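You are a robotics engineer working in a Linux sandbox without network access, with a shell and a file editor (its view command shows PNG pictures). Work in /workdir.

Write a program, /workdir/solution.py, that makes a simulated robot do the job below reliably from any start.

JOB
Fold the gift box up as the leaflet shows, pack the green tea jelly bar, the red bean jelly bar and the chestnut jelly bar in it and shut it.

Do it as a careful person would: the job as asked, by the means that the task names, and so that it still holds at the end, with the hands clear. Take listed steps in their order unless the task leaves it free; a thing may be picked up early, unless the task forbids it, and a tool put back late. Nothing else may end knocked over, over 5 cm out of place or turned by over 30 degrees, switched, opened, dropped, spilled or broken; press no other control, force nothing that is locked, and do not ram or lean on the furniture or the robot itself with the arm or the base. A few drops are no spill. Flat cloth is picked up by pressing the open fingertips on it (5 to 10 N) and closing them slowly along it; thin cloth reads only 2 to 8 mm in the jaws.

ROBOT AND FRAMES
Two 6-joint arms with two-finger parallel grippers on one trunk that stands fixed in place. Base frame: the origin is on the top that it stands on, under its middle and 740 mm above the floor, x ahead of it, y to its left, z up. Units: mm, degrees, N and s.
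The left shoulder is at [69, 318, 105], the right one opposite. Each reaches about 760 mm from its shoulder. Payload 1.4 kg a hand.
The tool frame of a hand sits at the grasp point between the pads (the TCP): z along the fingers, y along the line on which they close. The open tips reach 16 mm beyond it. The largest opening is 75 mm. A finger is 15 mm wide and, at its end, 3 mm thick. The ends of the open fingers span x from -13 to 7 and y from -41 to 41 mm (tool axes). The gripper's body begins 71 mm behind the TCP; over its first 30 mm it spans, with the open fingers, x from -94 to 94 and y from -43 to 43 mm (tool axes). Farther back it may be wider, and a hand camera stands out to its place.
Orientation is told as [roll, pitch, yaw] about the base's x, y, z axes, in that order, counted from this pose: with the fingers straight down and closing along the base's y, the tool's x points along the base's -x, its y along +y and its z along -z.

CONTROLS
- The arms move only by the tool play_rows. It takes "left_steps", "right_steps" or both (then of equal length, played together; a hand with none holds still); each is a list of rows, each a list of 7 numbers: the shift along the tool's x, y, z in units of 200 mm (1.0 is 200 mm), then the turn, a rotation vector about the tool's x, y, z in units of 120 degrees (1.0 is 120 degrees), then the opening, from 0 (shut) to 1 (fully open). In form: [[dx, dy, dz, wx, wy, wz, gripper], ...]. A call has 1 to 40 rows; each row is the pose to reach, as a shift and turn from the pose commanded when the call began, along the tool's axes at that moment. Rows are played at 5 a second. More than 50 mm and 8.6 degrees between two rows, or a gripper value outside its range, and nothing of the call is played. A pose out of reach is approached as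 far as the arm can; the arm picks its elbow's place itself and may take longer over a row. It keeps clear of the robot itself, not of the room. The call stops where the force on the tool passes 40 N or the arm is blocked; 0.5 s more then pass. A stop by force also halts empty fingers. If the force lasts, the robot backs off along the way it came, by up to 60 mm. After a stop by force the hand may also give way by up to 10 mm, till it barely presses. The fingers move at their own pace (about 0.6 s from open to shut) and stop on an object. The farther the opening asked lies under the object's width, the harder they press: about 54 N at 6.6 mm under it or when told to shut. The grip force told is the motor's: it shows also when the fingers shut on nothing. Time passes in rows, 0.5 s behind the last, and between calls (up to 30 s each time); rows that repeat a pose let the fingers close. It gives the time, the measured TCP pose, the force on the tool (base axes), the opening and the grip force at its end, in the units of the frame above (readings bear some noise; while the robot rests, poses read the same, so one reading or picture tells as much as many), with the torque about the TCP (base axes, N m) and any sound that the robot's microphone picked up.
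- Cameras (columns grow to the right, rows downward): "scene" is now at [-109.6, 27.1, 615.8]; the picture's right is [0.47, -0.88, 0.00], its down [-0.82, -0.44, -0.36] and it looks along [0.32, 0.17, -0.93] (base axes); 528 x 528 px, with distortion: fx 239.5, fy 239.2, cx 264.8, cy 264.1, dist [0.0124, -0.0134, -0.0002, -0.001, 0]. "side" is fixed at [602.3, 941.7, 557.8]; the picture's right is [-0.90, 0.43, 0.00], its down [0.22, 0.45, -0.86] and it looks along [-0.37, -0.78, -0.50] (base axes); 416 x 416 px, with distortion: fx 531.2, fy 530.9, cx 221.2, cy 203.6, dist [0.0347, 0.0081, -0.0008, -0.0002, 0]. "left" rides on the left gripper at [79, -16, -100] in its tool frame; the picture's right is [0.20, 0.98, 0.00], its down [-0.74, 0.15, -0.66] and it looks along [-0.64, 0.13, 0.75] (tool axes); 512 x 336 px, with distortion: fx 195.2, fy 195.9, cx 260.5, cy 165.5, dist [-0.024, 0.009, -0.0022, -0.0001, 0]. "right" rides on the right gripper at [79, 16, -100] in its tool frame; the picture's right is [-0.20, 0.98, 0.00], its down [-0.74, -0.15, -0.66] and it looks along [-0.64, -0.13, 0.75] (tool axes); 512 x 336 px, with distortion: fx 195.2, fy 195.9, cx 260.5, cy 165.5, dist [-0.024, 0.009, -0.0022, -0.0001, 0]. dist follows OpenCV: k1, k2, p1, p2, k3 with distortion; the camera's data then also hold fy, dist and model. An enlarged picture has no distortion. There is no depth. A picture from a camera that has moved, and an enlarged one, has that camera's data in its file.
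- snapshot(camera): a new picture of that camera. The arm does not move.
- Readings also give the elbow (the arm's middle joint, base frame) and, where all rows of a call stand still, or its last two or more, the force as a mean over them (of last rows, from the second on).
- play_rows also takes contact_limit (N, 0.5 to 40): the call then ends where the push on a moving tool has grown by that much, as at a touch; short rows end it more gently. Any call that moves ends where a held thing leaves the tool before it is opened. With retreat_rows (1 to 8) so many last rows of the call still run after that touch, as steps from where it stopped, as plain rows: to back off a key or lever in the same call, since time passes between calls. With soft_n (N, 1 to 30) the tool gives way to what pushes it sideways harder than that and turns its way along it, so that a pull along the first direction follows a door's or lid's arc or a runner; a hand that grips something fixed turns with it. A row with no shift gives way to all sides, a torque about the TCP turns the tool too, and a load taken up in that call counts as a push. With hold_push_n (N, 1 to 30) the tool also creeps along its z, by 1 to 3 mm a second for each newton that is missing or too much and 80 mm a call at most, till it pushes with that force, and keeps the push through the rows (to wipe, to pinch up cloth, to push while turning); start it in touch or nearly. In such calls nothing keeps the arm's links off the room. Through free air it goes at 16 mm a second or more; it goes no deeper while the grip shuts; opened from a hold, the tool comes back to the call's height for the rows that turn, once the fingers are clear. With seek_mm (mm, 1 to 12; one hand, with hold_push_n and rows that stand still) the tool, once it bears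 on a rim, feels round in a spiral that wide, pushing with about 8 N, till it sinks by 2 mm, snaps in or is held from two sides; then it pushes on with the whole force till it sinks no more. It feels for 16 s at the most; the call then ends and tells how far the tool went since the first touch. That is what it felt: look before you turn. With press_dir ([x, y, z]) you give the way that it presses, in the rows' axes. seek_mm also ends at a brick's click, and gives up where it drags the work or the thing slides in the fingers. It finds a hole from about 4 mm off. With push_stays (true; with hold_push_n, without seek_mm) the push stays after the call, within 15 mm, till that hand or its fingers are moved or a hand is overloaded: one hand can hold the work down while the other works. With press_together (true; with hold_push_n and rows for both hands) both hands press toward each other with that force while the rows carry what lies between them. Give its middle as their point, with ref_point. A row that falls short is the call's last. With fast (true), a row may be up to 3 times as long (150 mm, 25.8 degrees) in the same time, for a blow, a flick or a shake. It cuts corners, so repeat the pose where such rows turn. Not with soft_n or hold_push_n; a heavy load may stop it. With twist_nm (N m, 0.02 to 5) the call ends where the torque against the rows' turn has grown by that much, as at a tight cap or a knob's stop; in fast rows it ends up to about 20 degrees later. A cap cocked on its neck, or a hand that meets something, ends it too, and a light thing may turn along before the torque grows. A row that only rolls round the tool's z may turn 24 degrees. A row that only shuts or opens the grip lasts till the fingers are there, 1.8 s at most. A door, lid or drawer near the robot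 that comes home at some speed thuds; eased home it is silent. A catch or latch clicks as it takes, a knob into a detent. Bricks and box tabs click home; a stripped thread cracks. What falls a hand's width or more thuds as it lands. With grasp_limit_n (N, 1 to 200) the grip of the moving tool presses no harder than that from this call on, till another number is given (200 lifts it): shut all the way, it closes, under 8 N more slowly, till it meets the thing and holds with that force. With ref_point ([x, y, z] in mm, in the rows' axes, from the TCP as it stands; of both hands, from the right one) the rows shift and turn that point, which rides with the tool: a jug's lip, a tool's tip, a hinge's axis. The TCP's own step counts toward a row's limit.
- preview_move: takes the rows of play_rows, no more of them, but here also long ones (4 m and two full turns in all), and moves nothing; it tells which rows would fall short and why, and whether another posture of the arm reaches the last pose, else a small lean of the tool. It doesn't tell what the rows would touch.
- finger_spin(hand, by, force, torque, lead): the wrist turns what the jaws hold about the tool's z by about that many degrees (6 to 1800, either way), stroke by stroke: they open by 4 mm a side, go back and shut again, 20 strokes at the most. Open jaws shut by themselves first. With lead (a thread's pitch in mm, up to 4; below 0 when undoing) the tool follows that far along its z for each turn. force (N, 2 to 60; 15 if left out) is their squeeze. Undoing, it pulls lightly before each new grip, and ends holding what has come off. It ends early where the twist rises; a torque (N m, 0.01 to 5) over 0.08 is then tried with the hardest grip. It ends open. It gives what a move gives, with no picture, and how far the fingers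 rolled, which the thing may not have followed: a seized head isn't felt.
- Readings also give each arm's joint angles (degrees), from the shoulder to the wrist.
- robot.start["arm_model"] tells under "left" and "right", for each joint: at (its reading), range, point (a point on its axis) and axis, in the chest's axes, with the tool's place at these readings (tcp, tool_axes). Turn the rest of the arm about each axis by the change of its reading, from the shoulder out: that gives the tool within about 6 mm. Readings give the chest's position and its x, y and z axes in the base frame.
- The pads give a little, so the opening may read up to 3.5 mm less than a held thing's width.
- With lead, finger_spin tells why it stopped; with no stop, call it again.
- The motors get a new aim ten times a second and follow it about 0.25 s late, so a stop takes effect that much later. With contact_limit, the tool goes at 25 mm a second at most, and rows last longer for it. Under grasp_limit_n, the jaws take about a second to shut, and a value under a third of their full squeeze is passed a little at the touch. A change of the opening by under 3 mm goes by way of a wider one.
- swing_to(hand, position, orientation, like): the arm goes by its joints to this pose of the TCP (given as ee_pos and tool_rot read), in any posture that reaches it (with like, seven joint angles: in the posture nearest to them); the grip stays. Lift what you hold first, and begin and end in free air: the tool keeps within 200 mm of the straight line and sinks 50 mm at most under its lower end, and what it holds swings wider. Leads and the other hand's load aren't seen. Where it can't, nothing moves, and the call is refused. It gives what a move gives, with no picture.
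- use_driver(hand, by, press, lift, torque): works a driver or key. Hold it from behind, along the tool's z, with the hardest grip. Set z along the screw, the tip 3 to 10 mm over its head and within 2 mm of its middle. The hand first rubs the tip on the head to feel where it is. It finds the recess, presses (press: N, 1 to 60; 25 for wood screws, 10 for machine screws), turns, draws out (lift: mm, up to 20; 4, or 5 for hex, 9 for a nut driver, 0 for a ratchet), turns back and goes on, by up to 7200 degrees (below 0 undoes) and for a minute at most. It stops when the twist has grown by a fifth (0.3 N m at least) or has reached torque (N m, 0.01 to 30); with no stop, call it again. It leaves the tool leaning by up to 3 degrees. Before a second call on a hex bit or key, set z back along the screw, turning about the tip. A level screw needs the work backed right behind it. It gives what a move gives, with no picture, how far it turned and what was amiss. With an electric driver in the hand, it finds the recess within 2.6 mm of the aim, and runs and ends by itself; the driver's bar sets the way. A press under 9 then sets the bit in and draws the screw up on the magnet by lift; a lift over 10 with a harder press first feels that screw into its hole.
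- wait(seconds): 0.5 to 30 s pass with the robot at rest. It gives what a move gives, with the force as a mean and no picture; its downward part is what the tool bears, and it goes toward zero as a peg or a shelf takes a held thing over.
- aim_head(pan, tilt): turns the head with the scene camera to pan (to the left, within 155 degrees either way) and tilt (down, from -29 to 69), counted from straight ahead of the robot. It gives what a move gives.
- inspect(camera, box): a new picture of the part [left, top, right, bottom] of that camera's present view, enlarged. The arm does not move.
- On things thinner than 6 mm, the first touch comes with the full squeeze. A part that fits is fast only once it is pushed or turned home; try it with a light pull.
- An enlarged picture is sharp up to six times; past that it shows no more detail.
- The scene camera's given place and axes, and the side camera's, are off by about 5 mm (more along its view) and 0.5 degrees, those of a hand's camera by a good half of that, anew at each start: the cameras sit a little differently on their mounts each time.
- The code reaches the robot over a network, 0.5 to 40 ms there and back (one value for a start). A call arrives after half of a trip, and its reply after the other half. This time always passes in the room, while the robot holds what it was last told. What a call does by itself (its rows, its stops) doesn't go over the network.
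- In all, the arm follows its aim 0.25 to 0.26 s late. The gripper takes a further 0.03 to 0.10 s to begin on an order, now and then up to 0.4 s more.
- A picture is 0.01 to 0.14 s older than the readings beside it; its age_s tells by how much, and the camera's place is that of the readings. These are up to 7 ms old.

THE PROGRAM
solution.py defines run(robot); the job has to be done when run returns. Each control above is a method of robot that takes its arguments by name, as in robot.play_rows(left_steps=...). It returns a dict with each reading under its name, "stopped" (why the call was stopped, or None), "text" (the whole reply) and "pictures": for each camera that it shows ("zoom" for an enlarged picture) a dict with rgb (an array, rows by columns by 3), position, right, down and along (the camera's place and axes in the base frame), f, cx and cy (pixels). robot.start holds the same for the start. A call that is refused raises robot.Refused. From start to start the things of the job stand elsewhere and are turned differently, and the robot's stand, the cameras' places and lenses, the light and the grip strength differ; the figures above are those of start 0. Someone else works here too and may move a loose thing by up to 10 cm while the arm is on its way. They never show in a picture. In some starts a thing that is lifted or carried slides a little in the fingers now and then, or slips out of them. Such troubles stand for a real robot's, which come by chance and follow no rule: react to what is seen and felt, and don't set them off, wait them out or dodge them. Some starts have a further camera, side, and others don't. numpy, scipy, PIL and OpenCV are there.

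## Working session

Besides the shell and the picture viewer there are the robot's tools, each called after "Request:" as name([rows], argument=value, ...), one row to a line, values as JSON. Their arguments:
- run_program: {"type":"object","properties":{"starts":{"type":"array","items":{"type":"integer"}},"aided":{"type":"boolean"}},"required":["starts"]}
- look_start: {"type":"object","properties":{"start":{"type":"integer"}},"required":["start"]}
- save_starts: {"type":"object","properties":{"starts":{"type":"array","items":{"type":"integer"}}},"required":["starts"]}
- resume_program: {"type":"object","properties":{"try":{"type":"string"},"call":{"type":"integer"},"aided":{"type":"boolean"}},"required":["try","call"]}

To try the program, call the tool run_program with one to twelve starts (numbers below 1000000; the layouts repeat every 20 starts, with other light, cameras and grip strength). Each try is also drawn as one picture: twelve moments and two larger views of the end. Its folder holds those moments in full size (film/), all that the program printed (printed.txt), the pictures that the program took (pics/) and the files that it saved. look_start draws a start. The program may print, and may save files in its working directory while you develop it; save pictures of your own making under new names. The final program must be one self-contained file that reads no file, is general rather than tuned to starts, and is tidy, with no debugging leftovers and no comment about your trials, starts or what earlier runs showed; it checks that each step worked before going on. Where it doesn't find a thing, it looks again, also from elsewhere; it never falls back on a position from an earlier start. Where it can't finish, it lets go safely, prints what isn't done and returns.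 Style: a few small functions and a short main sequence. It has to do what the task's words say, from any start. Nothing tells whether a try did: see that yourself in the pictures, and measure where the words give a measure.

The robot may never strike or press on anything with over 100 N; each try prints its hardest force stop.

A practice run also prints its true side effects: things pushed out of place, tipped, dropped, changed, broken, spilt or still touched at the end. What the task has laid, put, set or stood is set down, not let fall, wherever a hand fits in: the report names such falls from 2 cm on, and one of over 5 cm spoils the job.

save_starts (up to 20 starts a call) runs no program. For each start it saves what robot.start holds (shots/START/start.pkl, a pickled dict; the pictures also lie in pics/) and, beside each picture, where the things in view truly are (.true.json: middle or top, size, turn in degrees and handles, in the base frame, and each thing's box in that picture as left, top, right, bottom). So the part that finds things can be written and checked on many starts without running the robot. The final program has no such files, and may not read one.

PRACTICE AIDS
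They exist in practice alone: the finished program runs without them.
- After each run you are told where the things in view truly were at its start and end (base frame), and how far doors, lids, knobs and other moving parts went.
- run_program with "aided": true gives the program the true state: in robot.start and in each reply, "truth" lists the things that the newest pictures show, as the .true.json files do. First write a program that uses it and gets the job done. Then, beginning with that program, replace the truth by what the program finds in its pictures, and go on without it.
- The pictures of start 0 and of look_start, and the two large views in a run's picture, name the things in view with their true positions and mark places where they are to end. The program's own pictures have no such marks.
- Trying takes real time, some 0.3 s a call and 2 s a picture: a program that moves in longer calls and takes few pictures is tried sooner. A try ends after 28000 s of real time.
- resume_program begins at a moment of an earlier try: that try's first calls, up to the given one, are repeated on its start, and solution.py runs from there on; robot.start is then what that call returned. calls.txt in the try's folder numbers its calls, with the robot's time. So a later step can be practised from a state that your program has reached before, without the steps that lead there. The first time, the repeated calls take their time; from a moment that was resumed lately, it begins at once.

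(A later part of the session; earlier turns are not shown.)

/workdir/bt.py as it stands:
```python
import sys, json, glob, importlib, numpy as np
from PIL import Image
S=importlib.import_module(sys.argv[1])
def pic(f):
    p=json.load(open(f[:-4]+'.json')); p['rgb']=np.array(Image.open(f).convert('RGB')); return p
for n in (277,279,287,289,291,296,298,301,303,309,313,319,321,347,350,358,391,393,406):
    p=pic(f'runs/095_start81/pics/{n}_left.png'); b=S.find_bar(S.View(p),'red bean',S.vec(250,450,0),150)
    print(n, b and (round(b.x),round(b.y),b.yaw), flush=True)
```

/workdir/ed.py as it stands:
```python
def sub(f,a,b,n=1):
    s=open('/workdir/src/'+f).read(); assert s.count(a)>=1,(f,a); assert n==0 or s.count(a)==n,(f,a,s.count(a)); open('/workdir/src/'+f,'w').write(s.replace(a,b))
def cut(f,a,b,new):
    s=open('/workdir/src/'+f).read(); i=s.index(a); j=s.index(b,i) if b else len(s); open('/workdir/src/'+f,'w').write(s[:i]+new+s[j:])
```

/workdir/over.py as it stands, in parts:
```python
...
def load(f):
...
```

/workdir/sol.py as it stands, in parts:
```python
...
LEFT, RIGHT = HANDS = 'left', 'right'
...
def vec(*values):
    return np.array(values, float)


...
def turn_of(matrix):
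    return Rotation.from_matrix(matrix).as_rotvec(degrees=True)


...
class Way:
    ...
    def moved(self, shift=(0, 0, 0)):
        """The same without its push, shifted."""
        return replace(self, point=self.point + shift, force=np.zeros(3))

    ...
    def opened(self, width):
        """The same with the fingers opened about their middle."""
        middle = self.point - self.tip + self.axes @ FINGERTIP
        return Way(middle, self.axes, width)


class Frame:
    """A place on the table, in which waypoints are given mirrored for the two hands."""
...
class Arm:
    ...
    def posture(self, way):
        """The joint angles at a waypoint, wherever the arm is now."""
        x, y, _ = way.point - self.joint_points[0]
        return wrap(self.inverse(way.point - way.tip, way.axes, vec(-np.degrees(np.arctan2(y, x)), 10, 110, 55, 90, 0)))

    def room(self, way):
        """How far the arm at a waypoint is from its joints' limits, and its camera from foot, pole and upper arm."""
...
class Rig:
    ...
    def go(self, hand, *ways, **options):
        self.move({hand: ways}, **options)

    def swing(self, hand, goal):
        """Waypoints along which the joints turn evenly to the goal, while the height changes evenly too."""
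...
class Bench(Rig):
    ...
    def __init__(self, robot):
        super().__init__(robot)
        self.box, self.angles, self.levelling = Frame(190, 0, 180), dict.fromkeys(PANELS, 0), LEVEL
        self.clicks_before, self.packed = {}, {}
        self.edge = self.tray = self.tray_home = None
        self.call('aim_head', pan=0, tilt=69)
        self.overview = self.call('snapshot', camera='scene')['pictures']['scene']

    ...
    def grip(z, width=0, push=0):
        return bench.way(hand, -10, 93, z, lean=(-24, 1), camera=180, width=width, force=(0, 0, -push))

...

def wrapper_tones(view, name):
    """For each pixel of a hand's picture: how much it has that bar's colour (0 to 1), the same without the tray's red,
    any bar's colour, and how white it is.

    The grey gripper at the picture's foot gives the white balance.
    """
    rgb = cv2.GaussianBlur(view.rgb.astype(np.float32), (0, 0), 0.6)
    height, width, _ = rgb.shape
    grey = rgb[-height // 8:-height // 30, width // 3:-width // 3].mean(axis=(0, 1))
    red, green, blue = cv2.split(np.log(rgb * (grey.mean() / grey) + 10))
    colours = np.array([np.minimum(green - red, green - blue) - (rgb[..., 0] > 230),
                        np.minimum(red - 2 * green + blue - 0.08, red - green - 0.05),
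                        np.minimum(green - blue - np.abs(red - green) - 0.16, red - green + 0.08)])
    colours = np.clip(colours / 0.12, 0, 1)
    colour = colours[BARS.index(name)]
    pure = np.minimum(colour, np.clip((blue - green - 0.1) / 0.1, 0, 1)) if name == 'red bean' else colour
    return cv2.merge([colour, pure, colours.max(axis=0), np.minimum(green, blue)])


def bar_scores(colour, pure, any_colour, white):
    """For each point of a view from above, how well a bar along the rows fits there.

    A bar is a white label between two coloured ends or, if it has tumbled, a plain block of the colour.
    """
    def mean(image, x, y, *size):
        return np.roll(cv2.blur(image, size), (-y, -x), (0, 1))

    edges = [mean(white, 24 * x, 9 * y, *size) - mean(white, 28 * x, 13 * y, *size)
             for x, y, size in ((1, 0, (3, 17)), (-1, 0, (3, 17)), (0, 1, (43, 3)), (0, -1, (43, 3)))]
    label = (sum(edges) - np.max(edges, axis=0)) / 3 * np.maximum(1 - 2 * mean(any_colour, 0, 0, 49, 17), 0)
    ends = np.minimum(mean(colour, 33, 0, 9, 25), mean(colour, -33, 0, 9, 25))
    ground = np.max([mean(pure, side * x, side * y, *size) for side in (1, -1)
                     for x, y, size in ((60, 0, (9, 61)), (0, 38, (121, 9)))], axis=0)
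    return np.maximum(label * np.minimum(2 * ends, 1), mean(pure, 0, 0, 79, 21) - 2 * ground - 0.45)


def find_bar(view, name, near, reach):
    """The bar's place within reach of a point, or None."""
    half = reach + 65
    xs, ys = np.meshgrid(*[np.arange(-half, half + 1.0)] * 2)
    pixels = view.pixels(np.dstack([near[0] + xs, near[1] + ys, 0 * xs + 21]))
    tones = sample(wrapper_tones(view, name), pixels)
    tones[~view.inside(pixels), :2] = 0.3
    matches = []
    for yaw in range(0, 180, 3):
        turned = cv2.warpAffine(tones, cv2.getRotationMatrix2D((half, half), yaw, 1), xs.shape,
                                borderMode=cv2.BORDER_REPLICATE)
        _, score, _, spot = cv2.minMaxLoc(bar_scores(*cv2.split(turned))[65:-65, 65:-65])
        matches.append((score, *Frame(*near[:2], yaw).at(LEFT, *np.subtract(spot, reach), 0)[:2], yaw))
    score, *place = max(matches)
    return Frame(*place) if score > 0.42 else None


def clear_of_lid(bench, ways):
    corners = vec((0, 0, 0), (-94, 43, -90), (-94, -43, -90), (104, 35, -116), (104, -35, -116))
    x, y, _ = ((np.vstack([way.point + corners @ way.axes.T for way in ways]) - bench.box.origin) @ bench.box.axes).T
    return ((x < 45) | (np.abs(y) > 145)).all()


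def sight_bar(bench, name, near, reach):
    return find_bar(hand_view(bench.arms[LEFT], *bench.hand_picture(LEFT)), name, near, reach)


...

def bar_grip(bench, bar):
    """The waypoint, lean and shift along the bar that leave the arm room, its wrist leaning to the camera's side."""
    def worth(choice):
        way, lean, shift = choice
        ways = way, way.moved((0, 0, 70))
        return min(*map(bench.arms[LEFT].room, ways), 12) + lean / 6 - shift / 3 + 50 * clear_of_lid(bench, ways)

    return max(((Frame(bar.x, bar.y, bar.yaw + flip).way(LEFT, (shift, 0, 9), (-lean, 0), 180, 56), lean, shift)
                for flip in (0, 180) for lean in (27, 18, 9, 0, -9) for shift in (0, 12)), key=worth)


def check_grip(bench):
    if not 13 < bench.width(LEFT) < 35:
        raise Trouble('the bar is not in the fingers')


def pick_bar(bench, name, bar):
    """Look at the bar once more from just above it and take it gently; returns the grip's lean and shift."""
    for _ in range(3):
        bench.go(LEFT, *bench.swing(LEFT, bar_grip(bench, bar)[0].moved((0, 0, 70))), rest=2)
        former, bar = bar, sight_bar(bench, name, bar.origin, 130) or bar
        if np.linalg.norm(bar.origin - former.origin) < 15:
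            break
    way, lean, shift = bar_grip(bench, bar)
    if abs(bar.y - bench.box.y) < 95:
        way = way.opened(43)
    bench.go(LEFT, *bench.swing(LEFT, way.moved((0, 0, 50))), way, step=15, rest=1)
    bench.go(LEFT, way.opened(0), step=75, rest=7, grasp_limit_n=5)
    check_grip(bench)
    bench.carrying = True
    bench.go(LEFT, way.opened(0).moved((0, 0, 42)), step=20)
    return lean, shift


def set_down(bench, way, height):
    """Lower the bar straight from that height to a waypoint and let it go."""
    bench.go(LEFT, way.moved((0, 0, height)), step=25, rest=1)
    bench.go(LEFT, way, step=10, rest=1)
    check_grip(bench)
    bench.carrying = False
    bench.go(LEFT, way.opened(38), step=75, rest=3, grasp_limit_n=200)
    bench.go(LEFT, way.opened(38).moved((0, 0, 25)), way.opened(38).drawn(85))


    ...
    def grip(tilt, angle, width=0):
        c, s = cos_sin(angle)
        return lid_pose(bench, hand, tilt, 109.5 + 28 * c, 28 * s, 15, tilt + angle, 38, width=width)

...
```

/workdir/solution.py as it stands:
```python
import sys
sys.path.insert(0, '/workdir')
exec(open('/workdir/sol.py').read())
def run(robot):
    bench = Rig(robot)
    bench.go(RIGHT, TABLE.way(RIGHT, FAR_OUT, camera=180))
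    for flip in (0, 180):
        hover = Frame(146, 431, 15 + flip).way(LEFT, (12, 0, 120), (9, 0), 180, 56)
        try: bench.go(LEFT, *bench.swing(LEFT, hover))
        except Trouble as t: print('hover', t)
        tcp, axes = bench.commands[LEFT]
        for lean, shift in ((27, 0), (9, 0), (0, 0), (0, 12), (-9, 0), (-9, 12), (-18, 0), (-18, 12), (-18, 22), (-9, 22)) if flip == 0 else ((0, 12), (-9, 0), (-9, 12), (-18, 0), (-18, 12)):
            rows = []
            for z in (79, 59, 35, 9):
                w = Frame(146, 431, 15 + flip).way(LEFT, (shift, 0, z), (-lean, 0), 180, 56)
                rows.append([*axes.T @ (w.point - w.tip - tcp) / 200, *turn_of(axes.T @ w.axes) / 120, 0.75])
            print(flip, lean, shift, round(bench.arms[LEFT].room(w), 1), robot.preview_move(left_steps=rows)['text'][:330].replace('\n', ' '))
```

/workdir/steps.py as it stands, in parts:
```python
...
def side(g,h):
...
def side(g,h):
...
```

```bash
cd /workdir; python3 - <<'E'
from ed import sub, cut
cut('e_bars.py', 'def wrapper_tones', '    rgb = cv2.Gauss', '''def wrapper_tones(view, name):
    """For each pixel of a hand's picture: how much it has that bar's colour (0 to 1), the same without the tray's red,
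    how much it has any bar's colour, and how white it is.

    The grey gripper at the picture's foot gives the white balance.
    """
''')
cut('e_bars.py', '    edges = [mean(white', 'def find_bar', '''    def block(tone):
        ground = np.max([mean(tone, side * x, side * y, *size) for side in (1, -1)
                         for x, y, size in ((60, 0, (9, 61)), (0, 38, (121, 9)))], axis=0)
        return mean(tone, 0, 0, 79, 21) - 2 * ground - 0.45

    edges = [mean(white, 24 * x, 9 * y, *size) - mean(white, 28 * x, 13 * y, *size)
             for x, y, size in ((1, 0, (3, 17)), (-1, 0, (3, 17)), (0, 1, (43, 3)), (0, -1, (43, 3)))]
    label = (sum(edges) - np.max(edges, axis=0)) / 3 * np.maximum(1 - 2 * mean(any_colour, 0, 0, 49, 17), 0)
    ends = np.minimum(mean(colour, 33, 0, 9, 25), mean(colour, -33, 0, 9, 25))
    return np.max([label * np.minimum(2 * ends, 1), block(colour), block(pure)], axis=0)


''')
cut('e_bars.py', 'def bar_grip', '    return max(((Frame', '''def bar_grip(bench, bar):
    """The waypoint, lean and shift along the bar that leave the arm room, its wrist leaning to the camera's side.

    Grips like those that the arm could not reach come last.
    """
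    def worth(choice):
        way, lean, shift = choice
        ways = way, way.moved((0, 0, 70))
        misses = sum(np.linalg.norm(way.point - other.point) < 30
                     and np.linalg.norm(turn_of(way.axes.T @ other.axes)) < 14 for other in bench.unreached)
        return (min(*map(bench.arms[LEFT].room, ways), 12) + lean / 6 - shift / 3
                - 15 * min(misses, 2) + 50 * clear_of_lid(bench, ways))

''')
cut('e_bars.py', 'def pick_bar', 'def set_down', '''def reach_bar(bench, name, bar):
    """Look at the bar once more from just above it and come down astride it; returns the grip."""
    way, lean, shift = bar_grip(bench, bar)
    try:
        for _ in range(3):
            bench.go(LEFT, *bench.swing(LEFT, way.moved((0, 0, 70))), rest=2)
            former, bar = bar, sight_bar(bench, name, bar.origin, 130) or bar
            way, lean, shift = bar_grip(bench, bar)
            if np.linalg.norm(bar.origin - former.origin) < 15:
                break
        if abs(bar.y - bench.box.y) < 95:
            way = way.opened(43)
        bench.go(LEFT, *bench.swing(LEFT, way.moved((0, 0, 50))), way, step=15, rest=1)
    except Trouble:
        bench.unreached.append(way)
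        raise
    return way, lean, shift


def pick_bar(bench, name, bar):
    """Take the bar gently and lift it; returns the grip's lean and shift."""
    way, lean, shift = reach_bar(bench, name, bar)
    bench.go(LEFT, way.opened(0), step=75, rest=7, grasp_limit_n=5)
    check_grip(bench)
    bench.carrying = True
    bench.go(LEFT, way.opened(0).moved((0, 0, 42)), step=20)
    return lean, shift


''')
sub('c_job.py', "self.clicks_before, self.packed = {}, {}", "self.clicks_before, self.packed, self.unreached = {}, {}, []")
E
./mk.sh; cp sol.py solution.py; python3 -m pyflakes sol.py; awk 'length>120' sol.py; export OMP_NUM_THREADS=1 OPENBLAS_NUM_THREADS=1; python3 bt.py sol | grep -v None &
python3 - <<'E'
import sys, json; sys.argv=['x','sol','0']
import over, numpy as np
S=over.S
np.set_printoptions(precision=1,suppress=True,linewidth=200)
arm,card,s=over.load('runs/093_start92/cal1.pkl'); arm.camera=S.vec(91,-16,-128)
class B: pass
bench=B(); bench.arms={'left':arm}; bench.box=S.Frame(271,4,1); bench.unreached=[]; arm.offsets=np.zeros(6)
for o in range(5):
    w,l,sh=S.bar_grip(bench,S.Frame(146,431,15)); print(l,sh,arm.posture(w),arm.room(w)); bench.unreached.append(w)
E
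wait; timeout 60 python3 dry2.py 3 2>&1 | tail -8 | cut -c1-200
```

```text
-9 12 [-85.9 -37.  154.3  59.7  81.5 109.3] 17.318103494218235
-9 12 [-42.8  -2.5 132.8  57.7  94.2 -27.5] 6.245098521318525
27 0 [-70.9 -37.6 153.5  48.1  67.9 -52.8] -8.969271195816575
-9 12 [-85.9 -37.  154.3  59.7  81.5 109.3] 17.318103494218235
9 0 [-54.  -22.9 145.   50.9  84.3 -38.6] -11.439362950956749
277 (260, 429, 12)
279 (269, 427, 12)
287 (263, 430, 9)
309 (262, 432, 12)
350 (257, 433, 9)
   pick green tea (-9, 12) 17 [1.  0.3]
   pick green tea (27, 0) 34 [-0.9  0. ]
   pick red bean (27, 0) 44 [-0.9 -0.1]
   pick chestnut (27, 0) 69 [-0.9 -0.2]
start 3 sim s 566 calls 251
python3.13: No module named pyflakes
```

```bash
cd /workdir; cp sol.py tmp/sol_097.py; cmp sol.py solution.py && python3 -c "import solution" && echo ok
```

```text
ok
```

Request:
run_program(starts=[100,101,102,103,104,105,106,107,108,109])

```text
start 100: the program ran to its end; ended at 804 s after 367 calls; force stops 0; side effects: none; picture: runs/097_start100/film.png
truly, at the start (base frame, mm): gift box middle [205.0, 98.0, 1.0], turned 85.0 degrees; green tea jelly bar middle [217.0, 413.0, 13.0], turned 3.0 degrees; gift box inside top [201.0, 98.0, 2.0], turned 85.0 degrees; red bean jelly bar middle [217.0, 485.0, 13.0], turned -4.0 degrees; chestnut jelly bar middle [217.0, 557.0, 13.0], turned 2.0 degrees; sweets tray middle [217.0, 485.0, 6.0], turned 0.0 degrees; gift box left front ear middle [275.0, -26.0, 1.0], turned to -0.0 degrees (shut 90.0, open 0.0); gift box left inner wall middle [190.0, -80.0, 1.0], turned to 0.0 degrees (shut 90.0, open 0.0); gift box left wall top middle [192.0, -52.0, 1.0], turned to 0.0 degrees (shut 90.0, open 0.0); gift box left outer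 wall middle [195.0, -24.0, 1.0], turned to -0.0 degrees (shut 90.0, open 0.0); gift box right inner wall middle [221.0, 275.0, 1.0], turned to 0.0 degrees (shut 90.0, open 0.0); gift box right wall top middle [218.0, 248.0, 1.0], turned to 0.0 degrees (shut 90.0, open 0.0); gift box left back ear middle [115.0, -13.0, 1.0], turned to 0.0 degrees (shut 90.0, open 0.0); gift box front wall middle [287.0, 91.0, 1.0], turned to 0.0 degrees (shut 90.0, open 0.0); gift box right outer wall middle [216.0, 219.0, 1.0], turned to 0.0 degrees (shut 90.0, open 0.0); gift box right back ear middle [135.0, 222.0, 1.0], turned to 0.0 degrees (shut 90.0, open 0.0)
truly, at the end (base frame, mm): gift box middle [252.0, -42.0, 1.0], turned -94.0 degrees; green tea jelly bar middle [257.0, -87.0, 11.0], turned -5.0 degrees; gift box inside top [256.0, -42.0, 2.0], turned -94.0 degrees; red bean jelly bar middle [258.0, -43.0, 11.0], turned -5.0 degrees; chestnut jelly bar middle [261.0, -2.0, 11.0], turned -3.0 degrees; gift box right wall top middle [246.0, -136.0, 53.0], turned to 89.9 degrees (shut 90.0, open 0.0); gift box right back ear middle [277.0, -137.0, 25.0], turned to 89.5 degrees (shut 90.0, open 0.0); gift box right outer wall middle [245.0, -138.0, 27.0], turned to 89.5 degrees (shut 90.0, open 0.0); gift box right inner wall middle [246.0, -133.0, 28.0], turned to 89.3 degrees (shut 90.0, open 0.0); gift box right lid wing middle [244.0, -128.0, 34.0], turned to 93.6 degrees (shut 90.0, open 0.0); gift box right front ear middle [214.0, -133.0, 26.0], turned to 89.5 degrees (shut 90.0, open 0.0); gift box left wall top middle [258.0, 52.0, 53.0], turned to 88.9 degrees (shut 90.0, open 0.0); gift box left outer wall middle [258.0, 54.0, 27.0], turned to 89.5 degrees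 (shut 90.0, open 0.0); gift box left back ear middle [289.0, 49.0, 25.0], turned to 89.5 degrees (shut 90.0, open 0.0); gift box lid middle [252.0, -42.0, 54.0], turned to 89.0 degrees (shut 90.0, open 0.0); gift box back wall middle [307.0, -46.0, 27.0], turned to 90.4 degrees (shut 90.0, open 0.0)
truly, parts that move: gift box left front ear turns from 90 (shut) to 0 (open) degrees: -0 at the start, -13.4 to 150.1 on the way, 89.5 at the end; gift box left inner wall turns from 90 (shut) to 0 (open) degrees: 0 at the start, 0 to 99.6 on the way, 90.3 at the end; gift box left wall top turns from 90 (shut) to 0 (open) degrees: 0 at the start, -0.7 to 100.9 on the way, 88.9 at the end; gift box left outer wall turns from 90 (shut) to 0 (open) degrees: -0 at the start, -0.6 to 90.5 on the way, 89.5 at the end; gift box right inner wall turns from 90 (shut) to 0 (open) degrees: 0 at the start, 0 to 105.4 on the way, 89.3 at the end; gift box right wall top turns from 90 (shut) to 0 (open) degrees: 0 at the start, 0 to 103.1 on the way, 89.9 at the end; gift box left back ear turns from 90 (shut) to 0 (open) degrees: 0 at the start, -25.1 to 148.8 on the way, 89.5 at the end; gift box front wall turns from 90 (shut) to 0 (open) degrees: 0 at the start, 0 to 144.2 on the way, 89.3 at the end
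The box is folded, packed and shut.

start 101: the program ran to its end; ended at 773 s after 355 calls; force stops 0; side effects: none; picture: runs/097_start101/film.png
truly, at the start (base frame, mm): gift box middle [209.0, 67.0, 1.0], turned 89.0 degrees; green tea jelly bar middle [210.0, 605.0, 13.0], turned -173.0 degrees; gift box inside top [205.0, 67.0, 2.0], turned 89.0 degrees; red bean jelly bar middle [215.0, 534.0, 13.0], turned -180.0 degrees; chestnut jelly bar middle [220.0, 462.0, 13.0], turned -174.0 degrees; gift box right front ear middle [291.0, 184.0, 1.0], turned to -0.0 degrees (shut 90.0, open 0.0); gift box right inner wall middle [212.0, 245.0, 1.0], turned to 0.0 degrees (shut 90.0, open 0.0); gift box right wall top middle [212.0, 218.0, 1.0], turned to 0.0 degrees (shut 90.0, open 0.0); gift box right outer wall middle [211.0, 189.0, 1.0], turned to 0.0 degrees (shut 90.0, open 0.0); gift box front wall middle [290.0, 66.0, 1.0], turned to 0.0 degrees (shut 90.0, open 0.0); gift box left inner wall middle [205.0, -111.0, 1.0], turned to 0.0 degrees (shut 90.0, open 0.0); gift box left front ear middle [286.0, -52.0, 1.0], turned to -0.0 degrees (shut 90.0, open 0.0); gift box right back ear middle [131.0, 187.0, 1.0], turned to 0.0 degrees (shut 90.0, open 0.0); gift box left wall top middle [205.0, -83.0, 1.0], turned to 0.0 degrees (shut 90.0, open 0.0); sweets tray middle [215.0, 534.0, 6.0], turned -176.0 degrees; gift box left outer wall middle [206.0, -55.0, 1.0], turned to -0.0 degrees (shut 90.0, open 0.0)
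truly, at the end (base frame, mm): gift box middle [264.0, -39.0, 1.0], turned -91.0 degrees; green tea jelly bar middle [267.0, -83.0, 11.0], turned 179.0 degrees; gift box inside top [268.0, -39.0, 2.0], turned -91.0 degrees; red bean jelly bar middle [270.0, -42.0, 11.0], turned 178.0 degrees; chestnut jelly bar middle [271.0, 0.0, 11.0], turned 179.0 degrees; gift box right wall top middle [261.0, -133.0, 53.0], turned to 89.5 degrees (shut 90.0, open 0.0); gift box right back ear middle [293.0, -133.0, 25.0], turned to 89.5 degrees (shut 90.0, open 0.0); gift box right outer wall middle [261.0, -135.0, 27.0], turned to 89.5 degrees (shut 90.0, open 0.0); gift box right inner wall middle [262.0, -130.0, 28.0], turned to 89.7 degrees (shut 90.0, open 0.0); gift box right lid wing middle [260.0, -125.0, 33.0], turned to 93.8 degrees (shut 90.0, open 0.0); gift box right front ear middle [230.0, -132.0, 26.0], turned to 89.5 degrees (shut 90.0, open 0.0); gift box left wall top middle [266.0, 55.0, 53.0], turned to 89.1 degrees (shut 90.0, open 0.0); gift box left outer wall middle [266.0, 57.0, 27.0], turned to 89.5 degrees (shut 90.0, open 0.0); gift box left back ear middle [297.0, 54.0, 25.0], turned to 89.5 degrees (shut 90.0, open 0.0); gift box left inner wall middle [266.0, 52.0, 28.0], turned to 90.1 degrees (shut 90.0, open 0.0); gift box left lid wing middle [265.0, 48.0, 33.0], turned to 92.9 degrees (shut 90.0, open 0.0)
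truly, parts that move: gift box right front ear turns from 90 (shut) to 0 (open) degrees: -0 at the start, -14 to 151.8 on the way, 89.5 at the end; gift box right inner wall turns from 90 (shut) to 0 (open) degrees: 0 at the start, 0 to 104 on the way, 89.7 at the end; gift box right wall top turns from 90 (shut) to 0 (open) degrees: 0 at the start, 0 to 101.7 on the way, 89.5 at the end; gift box right outer wall turns from 90 (shut) to 0 (open) degrees: 0 at the start, 0 to 90.5 on the way, 89.5 at the end; gift box front wall turns from 90 (shut) to 0 (open) degrees: 0 at the start, 0 to 144.5 on the way, 89.5 at the end; gift box left inner wall turns from 90 (shut) to 0 (open) degrees: 0 at the start, 0 to 106.9 on the way, 90.1 at the end; gift box left front ear turns from 90 (shut) to 0 (open) degrees: -0 at the start, -14 to 153.6 on the way, 89.5 at the end; gift box right back ear turns from 90 (shut) to 0 (open) degrees: 0 at the start, -23.5 to 146.9 on the way, 89.5 at the end
The box is folded, packed and shut.

start 102: the program ran to its end; ended at 793 s after 377 calls; force stops 0; side effects: none; picture: runs/097_start102/film.png
truly, at the start (base frame, mm): gift box middle [185.0, 75.0, 1.0], turned 112.0 degrees; green tea jelly bar middle [184.0, 463.0, 13.0], turned 69.0 degrees; gift box inside top [181.0, 73.0, 2.0], turned 112.0 degrees; red bean jelly bar middle [118.0, 493.0, 13.0], turned 62.0 degrees; chestnut jelly bar middle [53.0, 522.0, 13.0], turned 68.0 degrees; gift box right front ear middle [215.0, 214.0, 1.0], turned to -0.0 degrees (shut 90.0, open 0.0); gift box front wall middle [260.0, 105.0, 1.0], turned to 0.0 degrees (shut 90.0, open 0.0); gift box left inner wall middle [252.0, -90.0, 1.0], turned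 to 0.0 degrees (shut 90.0, open 0.0); gift box right outer wall middle [138.0, 188.0, 1.0], turned to 0.0 degrees (shut 90.0, open 0.0); gift box right wall top middle [128.0, 214.0, 1.0], turned to 0.0 degrees (shut 90.0, open 0.0); gift box left wall top middle [241.0, -65.0, 1.0], turned to 0.0 degrees (shut 90.0, open 0.0); gift box right inner wall middle [117.0, 240.0, 1.0], turned to 0.0 degrees (shut 90.0, open 0.0); gift box left front ear middle [304.0, -4.0, 1.0], turned to -0.0 degrees (shut 90.0, open 0.0); gift box left outer wall middle [231.0, -38.0, 1.0], turned to -0.0 degrees (shut 90.0, open 0.0); gift box left back ear middle [155.0, -65.0, 1.0], turned to 0.0 degrees (shut 90.0, open 0.0); sweets tray middle [118.0, 493.0, 6.0], turned 66.0 degrees
truly, at the end (base frame, mm): gift box middle [259.0, -43.0, 1.0], turned -91.0 degrees; green tea jelly bar middle [267.0, -87.0, 11.0], turned -2.0 degrees; gift box inside top [263.0, -43.0, 2.0], turned -91.0 degrees; red bean jelly bar middle [271.0, -45.0, 11.0], turned -1.0 degrees; chestnut jelly bar middle [264.0, -5.0, 11.0], turned -1.0 degrees; gift box right wall top middle [258.0, -136.0, 53.0], turned to 88.5 degrees (shut 90.0, open 0.0); gift box right back ear middle [289.0, -137.0, 26.0], turned to 89.5 degrees (shut 90.0, open 0.0); gift box right outer wall middle [258.0, -139.0, 27.0], turned to 89.5 degrees (shut 90.0, open 0.0); gift box right inner wall middle [258.0, -134.0, 28.0], turned to 90.7 degrees (shut 90.0, open 0.0); gift box right lid wing middle [257.0, -129.0, 34.0], turned to 93.8 degrees (shut 90.0, open 0.0); gift box right front ear middle [226.0, -136.0, 26.0], turned to 89.5 degrees (shut 90.0, open 0.0); gift box left wall top middle [260.0, 51.0, 53.0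], turned to 88.0 degrees (shut 90.0, open 0.0); gift box left outer wall middle [260.0, 53.0, 27.0], turned to 89.5 degrees (shut 90.0, open 0.0); gift box left back ear middle [291.0, 51.0, 26.0], turned to 89.5 degrees (shut 90.0, open 0.0); gift box left inner wall middle [260.0, 48.0, 28.0], turned to 91.2 degrees (shut 90.0, open 0.0); gift box left lid wing middle [259.0, 44.0, 34.0], turned to 94.1 degrees (shut 90.0, open 0.0)
truly, parts that move: gift box right front ear turns from 90 (shut) to 0 (open) degrees: -0 at the start, -10.2 to 150.9 on the way, 89.5 at the end; gift box front wall turns from 90 (shut) to 0 (open) degrees: 0 at the start, 0 to 142.6 on the way, 89.6 at the end; gift box left inner wall turns from 90 (shut) to 0 (open) degrees: 0 at the start, 0 to 106 on the way, 91.2 at the end; gift box right outer wall turns from 90 (shut) to 0 (open) degrees: 0 at the start, 0 to 90.5 on the way, 89.5 at the end; gift box right wall top turns from 90 (shut) to 0 (open) degrees: 0 at the start, -0.1 to 100.6 on the way, 88.5 at the end; gift box left wall top turns from 90 (shut) to 0 (open) degrees: 0 at the start, -0.7 to 100.9 on the way, 88 at the end; gift box right inner wall turns from 90 (shut) to 0 (open) degrees: 0 at the start, 0 to 100.3 on the way, 90.7 at the end; gift box left front ear turns from 90 (shut) to 0 (open) degrees: -0 at the start, -10.2 to 153 on the way, 89.5 at the end
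The box is folded, packed and shut.

start 103: the program ran to its end; ended at 797 s after 374 calls; force stops 0; side effects: none; picture: runs/097_start103/film.png
truly, at the start (base frame, mm): gift box middle [183.0, 92.0, 1.0], turned 86.0 degrees; green tea jelly bar middle [146.0, 431.0, 13.0], turned 15.0 degrees; gift box inside top [179.0, 92.0, 2.0], turned 86.0 degrees; red bean jelly bar middle [130.0, 501.0, 13.0], turned 8.0 degrees; chestnut jelly bar middle [115.0, 571.0, 13.0], turned 14.0 degrees; gift box right front ear middle [271.0, 204.0, 1.0], turned to -0.0 degrees (shut 90.0, open 0.0); gift box right inner wall middle [194.0, 270.0, 1.0], turned to 0.0 degrees (shut 90.0, open 0.0); gift box right wall top middle [192.0, 242.0, 1.0], turned to 0.0 degrees (shut 90.0, open 0.0); gift box right outer wall middle [191.0, 213.0, 1.0], turned to 0.0 degrees (shut 90.0, open 0.0); gift box front wall middle [264.0, 87.0, 1.0], turned to 0.0 degrees (shut 90.0, open 0.0); gift box right back ear middle [110.0, 214.0, 1.0], turned to 0.0 degrees (shut 90.0, open 0.0); gift box left front ear middle [256.0, -31.0, 1.0], turned to -0.0 degrees (shut 90.0, open 0.0); gift box left inner wall middle [172.0, -86.0, 1.0], turned to 0.0 degrees (shut 90.0, open 0.0); gift box left wall top middle [173.0, -58.0, 1.0], turned to 0.0 degrees (shut 90.0, open 0.0); sweets tray middle [130.0, 501.0, 6.0], turned 12.0 degrees; gift box left outer wall middle [175.0, -30.0, 1.0], turned to -0.0 degrees (shut 90.0, open 0.0)
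truly, at the end (base frame, mm): gift box middle [257.0, -33.0, 1.0], turned -91.0 degrees; green tea jelly bar middle [261.0, -77.0, 11.0], turned -2.0 degrees; gift box inside top [261.0, -33.0, 2.0], turned -91.0 degrees; red bean jelly bar middle [263.0, -36.0, 11.0], turned -2.0 degrees; chestnut jelly bar middle [264.0, 4.0, 11.0], turned -3.0 degrees; gift box right wall top middle [255.0, -126.0, 53.0], turned to 88.9 degrees (shut 90.0, open 0.0); gift box right back ear middle [286.0, -127.0, 26.0], turned to 89.5 degrees (shut 90.0, open 0.0); gift box right outer wall middle [255.0, -129.0, 27.0], turned to 89.5 degrees (shut 90.0, open 0.0); gift box right inner wall middle [255.0, -123.0, 28.0], turned to 90.3 degrees (shut 90.0, open 0.0); gift box right lid wing middle [254.0, -119.0, 34.0], turned to 94.0 degrees (shut 90.0, open 0.0); gift box right front ear middle [223.0, -125.0, 26.0], turned to 89.5 degrees (shut 90.0, open 0.0); gift box left wall top middle [259.0, 61.0, 53.0], turned to 88.8 degrees (shut 90.0, open 0.0); gift box left back ear middle [291.0, 60.0, 26.0], turned to 89.5 degrees (shut 90.0, open 0.0); gift box left outer wall middle [259.0, 63.0, 27.0], turned to 89.5 degrees (shut 90.0, open 0.0); gift box left inner wall middle [259.0, 58.0, 28.0], turned to 90.4 degrees (shut 90.0, open 0.0); gift box left lid wing middle [259.0, 54.0, 34.0], turned to 94.0 degrees (shut 90.0, open 0.0)
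truly, parts that move: gift box right front ear turns from 90 (shut) to 0 (open) degrees: -0 at the start, -12.1 to 152.4 on the way, 89.5 at the end; gift box right inner wall turns from 90 (shut) to 0 (open) degrees: 0 at the start, 0 to 104.9 on the way, 90.3 at the end; gift box right wall top turns from 90 (shut) to 0 (open) degrees: 0 at the start, 0 to 101.3 on the way, 88.9 at the end; gift box right outer wall turns from 90 (shut) to 0 (open) degrees: 0 at the start, 0 to 90.5 on the way, 89.5 at the end; gift box front wall turns from 90 (shut) to 0 (open) degrees: 0 at the start, 0 to 143.5 on the way, 89.8 at the end; gift box right back ear turns from 90 (shut) to 0 (open) degrees: 0 at the start, -24.7 to 144.1 on the way, 89.5 at the end; gift box left front ear turns from 90 (shut) to 0 (open) degrees: -0 at the start, -12.1 to 150.2 on the way, 89.5 at the end; gift box left inner wall turns from 90 (shut) to 0 (open) degrees: 0 at the start, 0 to 108.5 on the way, 90.4 at the end
The green tea bar is looked for again: a pose was out of reach
The box is folded, packed and shut.

start 104: the program ran to its end; ended at 779 s after 370 calls; force stops 0; side effects: none; picture: runs/097_start104/film.png
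truly, at the start (base frame, mm): gift box middle [198.0, 107.0, 1.0], turned 108.0 degrees; green tea jelly bar middle [100.0, 551.0, 13.0], turned -131.0 degrees; gift box inside top [194.0, 106.0, 2.0], turned 108.0 degrees; red bean jelly bar middle [151.0, 501.0, 13.0], turned -138.0 degrees; chestnut jelly bar middle [203.0, 451.0, 13.0], turned -132.0 degrees; gift box right front ear middle [237.0, 244.0, 1.0], turned to -0.0 degrees (shut 90.0, open 0.0); gift box front wall middle [276.0, 133.0, 1.0], turned to 0.0 degrees (shut 90.0, open 0.0); gift box right outer wall middle [160.0, 223.0, 1.0], turned to 0.0 degrees (shut 90.0, open 0.0); gift box right wall top middle [151.0, 250.0, 1.0], turned to 0.0 degrees (shut 90.0, open 0.0); gift box right inner wall middle [142.0, 276.0, 1.0], turned to 0.0 degrees (shut 90.0, open 0.0); gift box left inner wall middle [254.0, -62.0, 1.0], turned to 0.0 degrees (shut 90.0, open 0.0); gift box left front ear middle [311.0, 20.0, 1.0], turned to -0.0 degrees (shut 90.0, open 0.0); gift box left wall top middle [245.0, -36.0, 1.0], turned to 0.0 degrees (shut 90.0, open 0.0); sweets tray middle [151.0, 501.0, 6.0], turned -134.0 degrees; gift box right back ear middle [85.0, 194.0, 1.0], turned to 0.0 degrees (shut 90.0, open 0.0); gift box left outer wall middle [236.0, -9.0, 1.0], turned to -0.0 degrees (shut 90.0, open 0.0)
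truly, at the end (base frame, mm): gift box middle [252.0, -38.0, 1.0], turned -88.0 degrees; green tea jelly bar middle [256.0, -89.0, 11.0], turned -174.0 degrees; gift box inside top [256.0, -38.0, 2.0], turned -88.0 degrees; red bean jelly bar middle [264.0, -49.0, 11.0], turned -174.0 degrees; chestnut jelly bar middle [261.0, -5.0, 11.0], turned -179.0 degrees; gift box right wall top middle [255.0, -132.0, 53.0], turned to 89.3 degrees (shut 90.0, open 0.0); gift box right back ear middle [287.0, -131.0, 26.0], turned to 89.5 degrees (shut 90.0, open 0.0); gift box right outer wall middle [255.0, -134.0, 27.0], turned to 89.5 degrees (shut 90.0, open 0.0); gift box right inner wall middle [255.0, -129.0, 28.0], turned to 89.9 degrees (shut 90.0, open 0.0); gift box right lid wing middle [254.0, -125.0, 33.0], turned to 93.7 degrees (shut 90.0, open 0.0); gift box right front ear middle [223.0, -133.0, 26.0], turned to 89.5 degrees (shut 90.0, open 0.0); gift box left wall top middle [248.0, 55.0, 53.0], turned to 89.1 degrees (shut 90.0, open 0.0); gift box left back ear middle [280.0, 56.0, 26.0], turned to 89.5 degrees (shut 90.0, open 0.0); gift box left outer wall middle [248.0, 58.0, 27.0], turned to 89.5 degrees (shut 90.0, open 0.0); gift box left inner wall middle [248.0, 53.0, 28.0], turned to 90.1 degrees (shut 90.0, open 0.0); gift box lid middle [253.0, -38.0, 53.0], turned to 90.8 degrees (shut 90.0, open 0.0)
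truly, parts that move: gift box right front ear turns from 90 (shut) to 0 (open) degrees: -0 at the start, -13.2 to 148.6 on the way, 89.5 at the end; gift box front wall turns from 90 (shut) to 0 (open) degrees: 0 at the start, 0 to 144.1 on the way, 89.6 at the end; gift box right outer wall turns from 90 (shut) to 0 (open) degrees: 0 at the start, 0 to 90.5 on the way, 89.5 at the end; gift box right wall top turns from 90 (shut) to 0 (open) degrees: 0 at the start, -0.1 to 103.5 on the way, 89.3 at the end; gift box right inner wall turns from 90 (shut) to 0 (open) degrees: 0 at the start, 0 to 98.6 on the way, 89.9 at the end; gift box left inner wall turns from 90 (shut) to 0 (open) degrees: 0 at the start, 0 to 102.1 on the way, 90.1 at the end; gift box left front ear turns from 90 (shut) to 0 (open) degrees: -0 at the start, -13.2 to 151.7 on the way, 89.5 at the end; gift box left wall top turns from 90 (shut) to 0 (open) degrees: 0 at the start, -0.7 to 99.4 on the way, 89.1 at the end
The box is folded, packed and shut.

start 105: the program ran to its end; ended at 768 s after 362 calls; force stops 0; side effects: none; picture: runs/097_start105/film.png
truly, at the start (base frame, mm): gift box middle [185.0, 85.0, 1.0], turned 86.0 degrees; green tea jelly bar middle [242.0, 516.0, 13.0], turned 176.0 degrees; gift box inside top [181.0, 86.0, 2.0], turned 86.0 degrees; red bean jelly bar middle [233.0, 445.0, 13.0], turned 169.0 degrees; chestnut jelly bar middle [224.0, 374.0, 13.0], turned 175.0 degrees; sweets tray middle [233.0, 445.0, 6.0], turned 173.0 degrees; gift box left front ear middle [257.0, -38.0, 1.0], turned to -0.0 degrees (shut 90.0, open 0.0); gift box left inner wall middle [173.0, -92.0, 1.0], turned to 0.0 degrees (shut 90.0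, open 0.0); gift box left wall top middle [175.0, -64.0, 1.0], turned to 0.0 degrees (shut 90.0, open 0.0); gift box left outer wall middle [177.0, -36.0, 1.0], turned to -0.0 degrees (shut 90.0, open 0.0); gift box right inner wall middle [197.0, 263.0, 1.0], turned to 0.0 degrees (shut 90.0, open 0.0); gift box front wall middle [267.0, 80.0, 1.0], turned to 0.0 degrees (shut 90.0, open 0.0); gift box left back ear middle [97.0, -27.0, 1.0], turned to 0.0 degrees (shut 90.0, open 0.0); gift box right wall top middle [195.0, 235.0, 1.0], turned to 0.0 degrees (shut 90.0, open 0.0)
truly, at the end (base frame, mm): gift box middle [263.0, -35.0, 1.0], turned -90.0 degrees; green tea jelly bar middle [268.0, -79.0, 11.0], turned 179.0 degrees; gift box inside top [267.0, -35.0, 2.0], turned -90.0 degrees; red bean jelly bar middle [273.0, -37.0, 11.0], turned 179.0 degrees; chestnut jelly bar middle [275.0, 4.0, 11.0], turned 179.0 degrees; gift box right wall top middle [262.0, -129.0, 53.0], turned to 89.1 degrees (shut 90.0, open 0.0); gift box right back ear middle [294.0, -129.0, 26.0], turned to 89.5 degrees (shut 90.0, open 0.0); gift box right outer wall middle [262.0, -131.0, 27.0], turned to 89.5 degrees (shut 90.0, open 0.0); gift box right inner wall middle [262.0, -126.0, 28.0], turned to 90.1 degrees (shut 90.0, open 0.0); gift box right lid wing middle [262.0, -122.0, 32.0], turned to 93.1 degrees (shut 90.0, open 0.0); gift box right front ear middle [230.0, -129.0, 26.0], turned to 89.5 degrees (shut 90.0, open 0.0); gift box left wall top middle [263.0, 59.0, 53.0], turned to 89.3 degrees (shut 90.0, open 0.0); gift box left outer wall middle [263.0, 61.0, 27.0], turned to 89.5 degrees (shut 90.0, open 0.0); gift box left back ear middle [295.0, 58.0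, 26.0], turned to 89.5 degrees (shut 90.0, open 0.0); gift box left inner wall middle [263.0, 56.0, 28.0], turned to 89.9 degrees (shut 90.0, open 0.0); gift box left lid wing middle [263.0, 51.0, 32.0], turned to 93.9 degrees (shut 90.0, open 0.0)
truly, parts that move: gift box left front ear turns from 90 (shut) to 0 (open) degrees: -0 at the start, -10.7 to 151.1 on the way, 89.5 at the end; gift box left inner wall turns from 90 (shut) to 0 (open) degrees: 0 at the start, 0 to 108.9 on the way, 89.9 at the end; gift box left wall top turns from 90 (shut) to 0 (open) degrees: 0 at the start, -0.8 to 103.4 on the way, 89.3 at the end; gift box left outer wall turns from 90 (shut) to 0 (open) degrees: -0 at the start, -0.7 to 90.5 on the way, 89.5 at the end; gift box right inner wall turns from 90 (shut) to 0 (open) degrees: 0 at the start, 0 to 102.3 on the way, 90.1 at the end; gift box front wall turns from 90 (shut) to 0 (open) degrees: 0 at the start, 0 to 142.8 on the way, 89.1 at the end; gift box left back ear turns from 90 (shut) to 0 (open) degrees: 0 at the start, -26.5 to 148.1 on the way, 89.5 at the end; gift box right wall top turns from 90 (shut) to 0 (open) degrees: 0 at the start, 0 to 99.7 on the way, 89.1 at the end
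The box is folded, packed and shut.

start 106: the program ran to its end; ended at 810 s after 372 calls; force stops 0; side effects: none; picture: runs/097_start106/film.png
truly, at the start (base frame, mm): gift box middle [186.0, 120.0, 1.0], turned 73.0 degrees; green tea jelly bar middle [230.0, 565.0, 13.0], turned 155.0 degrees; gift box inside top [182.0, 121.0, 2.0], turned 73.0 degrees; red bean jelly bar middle [196.0, 502.0, 13.0], turned 148.0 degrees; chestnut jelly bar middle [161.0, 439.0, 13.0], turned 154.0 degrees; gift box right front ear middle [297.0, 209.0, 1.0], turned to -0.0 degrees (shut 90.0, open 0.0); gift box right inner wall middle [239.0, 290.0, 1.0], turned to 0.0 degrees (shut 90.0, open 0.0); gift box right wall top middle [230.0, 264.0, 1.0], turned to 0.0 degrees (shut 90.0, open 0.0); gift box right outer wall middle [222.0, 237.0, 1.0], turned to 0.0 degrees (shut 90.0, open 0.0); gift box front wall middle [264.0, 96.0, 1.0], turned to 0.0 degrees (shut 90.0, open 0.0); gift box right back ear middle [144.0, 257.0, 1.0], turned to 0.0 degrees (shut 90.0, open 0.0); sweets tray middle [196.0, 502.0, 6.0], turned 152.0 degrees; gift box back wall middle [107.0, 145.0, 1.0], turned to -0.0 degrees (shut 90.0, open 0.0); gift box left front ear middle [227.0, -16.0, 1.0], turned to -0.0 degrees (shut 90.0, open 0.0); gift box right lid wing middle [60.0, 271.0, 1.0], turned to 0.0 degrees (shut 90.0, open 0.0); gift box left inner wall middle [132.0, -50.0, 1.0], turned to 0.0 degrees (shut 90.0, open 0.0)
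truly, at the end (base frame, mm): gift box middle [261.0, -40.0, 1.0], turned -91.0 degrees; green tea jelly bar middle [263.0, -84.0, 11.0], turned -1.0 degrees; gift box inside top [265.0, -40.0, 2.0], turned -91.0 degrees; red bean jelly bar middle [265.0, -42.0, 11.0], turned -2.0 degrees; chestnut jelly bar middle [267.0, -3.0, 11.0], turned 178.0 degrees; gift box right wall top middle [259.0, -133.0, 53.0], turned to 89.3 degrees (shut 90.0, open 0.0); gift box right back ear middle [290.0, -134.0, 25.0], turned to 89.5 degrees (shut 90.0, open 0.0); gift box right outer wall middle [259.0, -136.0, 27.0], turned to 89.5 degrees (shut 90.0, open 0.0); gift box right inner wall middle [259.0, -131.0, 28.0], turned to 89.9 degrees (shut 90.0, open 0.0); gift box right lid wing middle [258.0, -126.0, 33.0], turned to 93.2 degrees (shut 90.0, open 0.0); gift box right front ear middle [228.0, -133.0, 26.0], turned to 89.5 degrees (shut 90.0, open 0.0); gift box left wall top middle [263.0, 54.0, 53.0], turned to 89.3 degrees (shut 90.0, open 0.0); gift box left outer wall middle [263.0, 56.0, 27.0], turned to 89.5 degrees (shut 90.0, open 0.0); gift box left back ear middle [294.0, 53.0, 25.0], turned to 89.5 degrees (shut 90.0, open 0.0); gift box left inner wall middle [263.0, 51.0, 28.0], turned to 89.9 degrees (shut 90.0, open 0.0); gift box left lid wing middle [261.0, 47.0, 33.0], turned to 94.0 degrees (shut 90.0, open 0.0)
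truly, parts that move: gift box right front ear turns from 90 (shut) to 0 (open) degrees: -0 at the start, -13.1 to 150.9 on the way, 89.5 at the end; gift box right inner wall turns from 90 (shut) to 0 (open) degrees: 0 at the start, 0 to 102.6 on the way, 89.9 at the end; gift box right wall top turns from 90 (shut) to 0 (open) degrees: 0 at the start, 0 to 101.9 on the way, 89.3 at the end; gift box right outer wall turns from 90 (shut) to 0 (open) degrees: 0 at the start, 0 to 90.5 on the way, 89.5 at the end; gift box front wall turns from 90 (shut) to 0 (open) degrees: 0 at the start, 0 to 144 on the way, 89.5 at the end; gift box right back ear turns from 90 (shut) to 0 (open) degrees: 0 at the start, -22.9 to 145 on the way, 89.5 at the end; gift box back wall turns from 90 (shut) to 0 (open) degrees: -0 at the start, -0.2 to 150 on the way, 90.9 at the end; gift box left front ear turns from 90 (shut) to 0 (open) degrees: -0 at the start, -13.1 to 153.1 on the way, 89.5 at the end
The box is folded, packed and shut.

start 107: the program ran to its end; ended at 832 s after 382 calls; force stops 0; side effects: none; picture: runs/097_start107/film.png
truly, at the start (base frame, mm): gift box middle [207.0, 104.0, 1.0], turned 105.0 degrees; green tea jelly bar middle [115.0, 468.0, 13.0], turned -93.0 degrees; gift box inside top [203.0, 103.0, 2.0], turned 105.0 degrees; red bean jelly bar middle [187.0, 460.0, 13.0], turned -100.0 degrees; chestnut jelly bar middle [259.0, 452.0, 13.0], turned -94.0 degrees; sweets tray middle [187.0, 460.0, 6.0], turned -96.0 degrees; gift box left inner wall middle [253.0, -68.0, 1.0], turned to 0.0 degrees (shut 90.0, open 0.0); gift box left wall top middle [246.0, -41.0, 1.0], turned to 0.0 degrees (shut 90.0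, open 0.0); gift box left front ear middle [316.0, 11.0, 1.0], turned to -0.0 degrees (shut 90.0, open 0.0); gift box left outer wall middle [239.0, -14.0, 1.0], turned to -0.0 degrees (shut 90.0, open 0.0); gift box right inner wall middle [161.0, 276.0, 1.0], turned to 0.0 degrees (shut 90.0, open 0.0); gift box left back ear middle [160.0, -31.0, 1.0], turned to 0.0 degrees (shut 90.0, open 0.0); gift box right wall top middle [168.0, 249.0, 1.0], turned to 0.0 degrees (shut 90.0, open 0.0); gift box right front ear middle [254.0, 239.0, 1.0], turned to -0.0 degrees (shut 90.0, open 0.0); gift box right outer wall middle [176.0, 222.0, 1.0], turned to 0.0 degrees (shut 90.0, open 0.0); gift box left lid wing middle [76.0, -42.0, 1.0], turned to 0.0 degrees (shut 90.0, open 0.0)
truly, at the end (base frame, mm): gift box middle [239.0, -44.0, 1.0], turned -90.0 degrees; green tea jelly bar middle [247.0, -84.0, 11.0], turned 179.0 degrees; gift box inside top [243.0, -44.0, 2.0], turned -90.0 degrees; red bean jelly bar middle [241.0, -41.0, 11.0], turned 179.0 degrees; chestnut jelly bar middle [243.0, 3.0, 11.0], turned 179.0 degrees; gift box right wall top middle [239.0, -138.0, 53.0], turned to 88.2 degrees (shut 90.0, open 0.0); gift box right back ear middle [270.0, -138.0, 26.0], turned to 89.5 degrees (shut 90.0, open 0.0); gift box right outer wall middle [238.0, -140.0, 27.0], turned to 89.5 degrees (shut 90.0, open 0.0); gift box right inner wall middle [239.0, -135.0, 28.0], turned to 91.0 degrees (shut 90.0, open 0.0); gift box right lid wing middle [238.0, -130.0, 33.0], turned to 93.5 degrees (shut 90.0, open 0.0); gift box right front ear middle [207.0, -137.0, 26.0], turned to 89.5 degrees (shut 90.0, open 0.0); gift box left wall top middle [240.0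, 50.0, 53.0], turned to 88.3 degrees (shut 90.0, open 0.0); gift box left back ear middle [272.0, 49.0, 26.0], turned to 89.5 degrees (shut 90.0, open 0.0); gift box left outer wall middle [240.0, 52.0, 27.0], turned to 89.5 degrees (shut 90.0, open 0.0); gift box left inner wall middle [240.0, 47.0, 28.0], turned to 90.9 degrees (shut 90.0, open 0.0); gift box left lid wing middle [240.0, 42.0, 33.0], turned to 93.9 degrees (shut 90.0, open 0.0)
truly, parts that move: gift box left inner wall turns from 90 (shut) to 0 (open) degrees: 0 at the start, 0 to 103.8 on the way, 90.9 at the end; gift box left wall top turns from 90 (shut) to 0 (open) degrees: 0 at the start, -0.6 to 97.7 on the way, 88.3 at the end; gift box left front ear turns from 90 (shut) to 0 (open) degrees: -0 at the start, -10.7 to 152.6 on the way, 89.5 at the end; gift box left outer wall turns from 90 (shut) to 0 (open) degrees: -0 at the start, -0.7 to 90.5 on the way, 89.5 at the end; gift box right inner wall turns from 90 (shut) to 0 (open) degrees: 0 at the start, 0 to 99.9 on the way, 91 at the end; gift box left back ear turns from 90 (shut) to 0 (open) degrees: 0 at the start, -22.2 to 147.8 on the way, 89.5 at the end; gift box right wall top turns from 90 (shut) to 0 (open) degrees: 0 at the start, -0.1 to 102.3 on the way, 88.2 at the end; gift box right front ear turns from 90 (shut) to 0 (open) degrees: -0 at the start, -10.7 to 151.4 on the way, 89.5 at the end
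Trying to fold the left ears: the left front ear stands at 3 degrees
The box is folded, packed and shut.

start 108: the program ran to its end; ended at 792 s after 372 calls; force stops 0; side effects: none; picture: runs/097_start108/film.png
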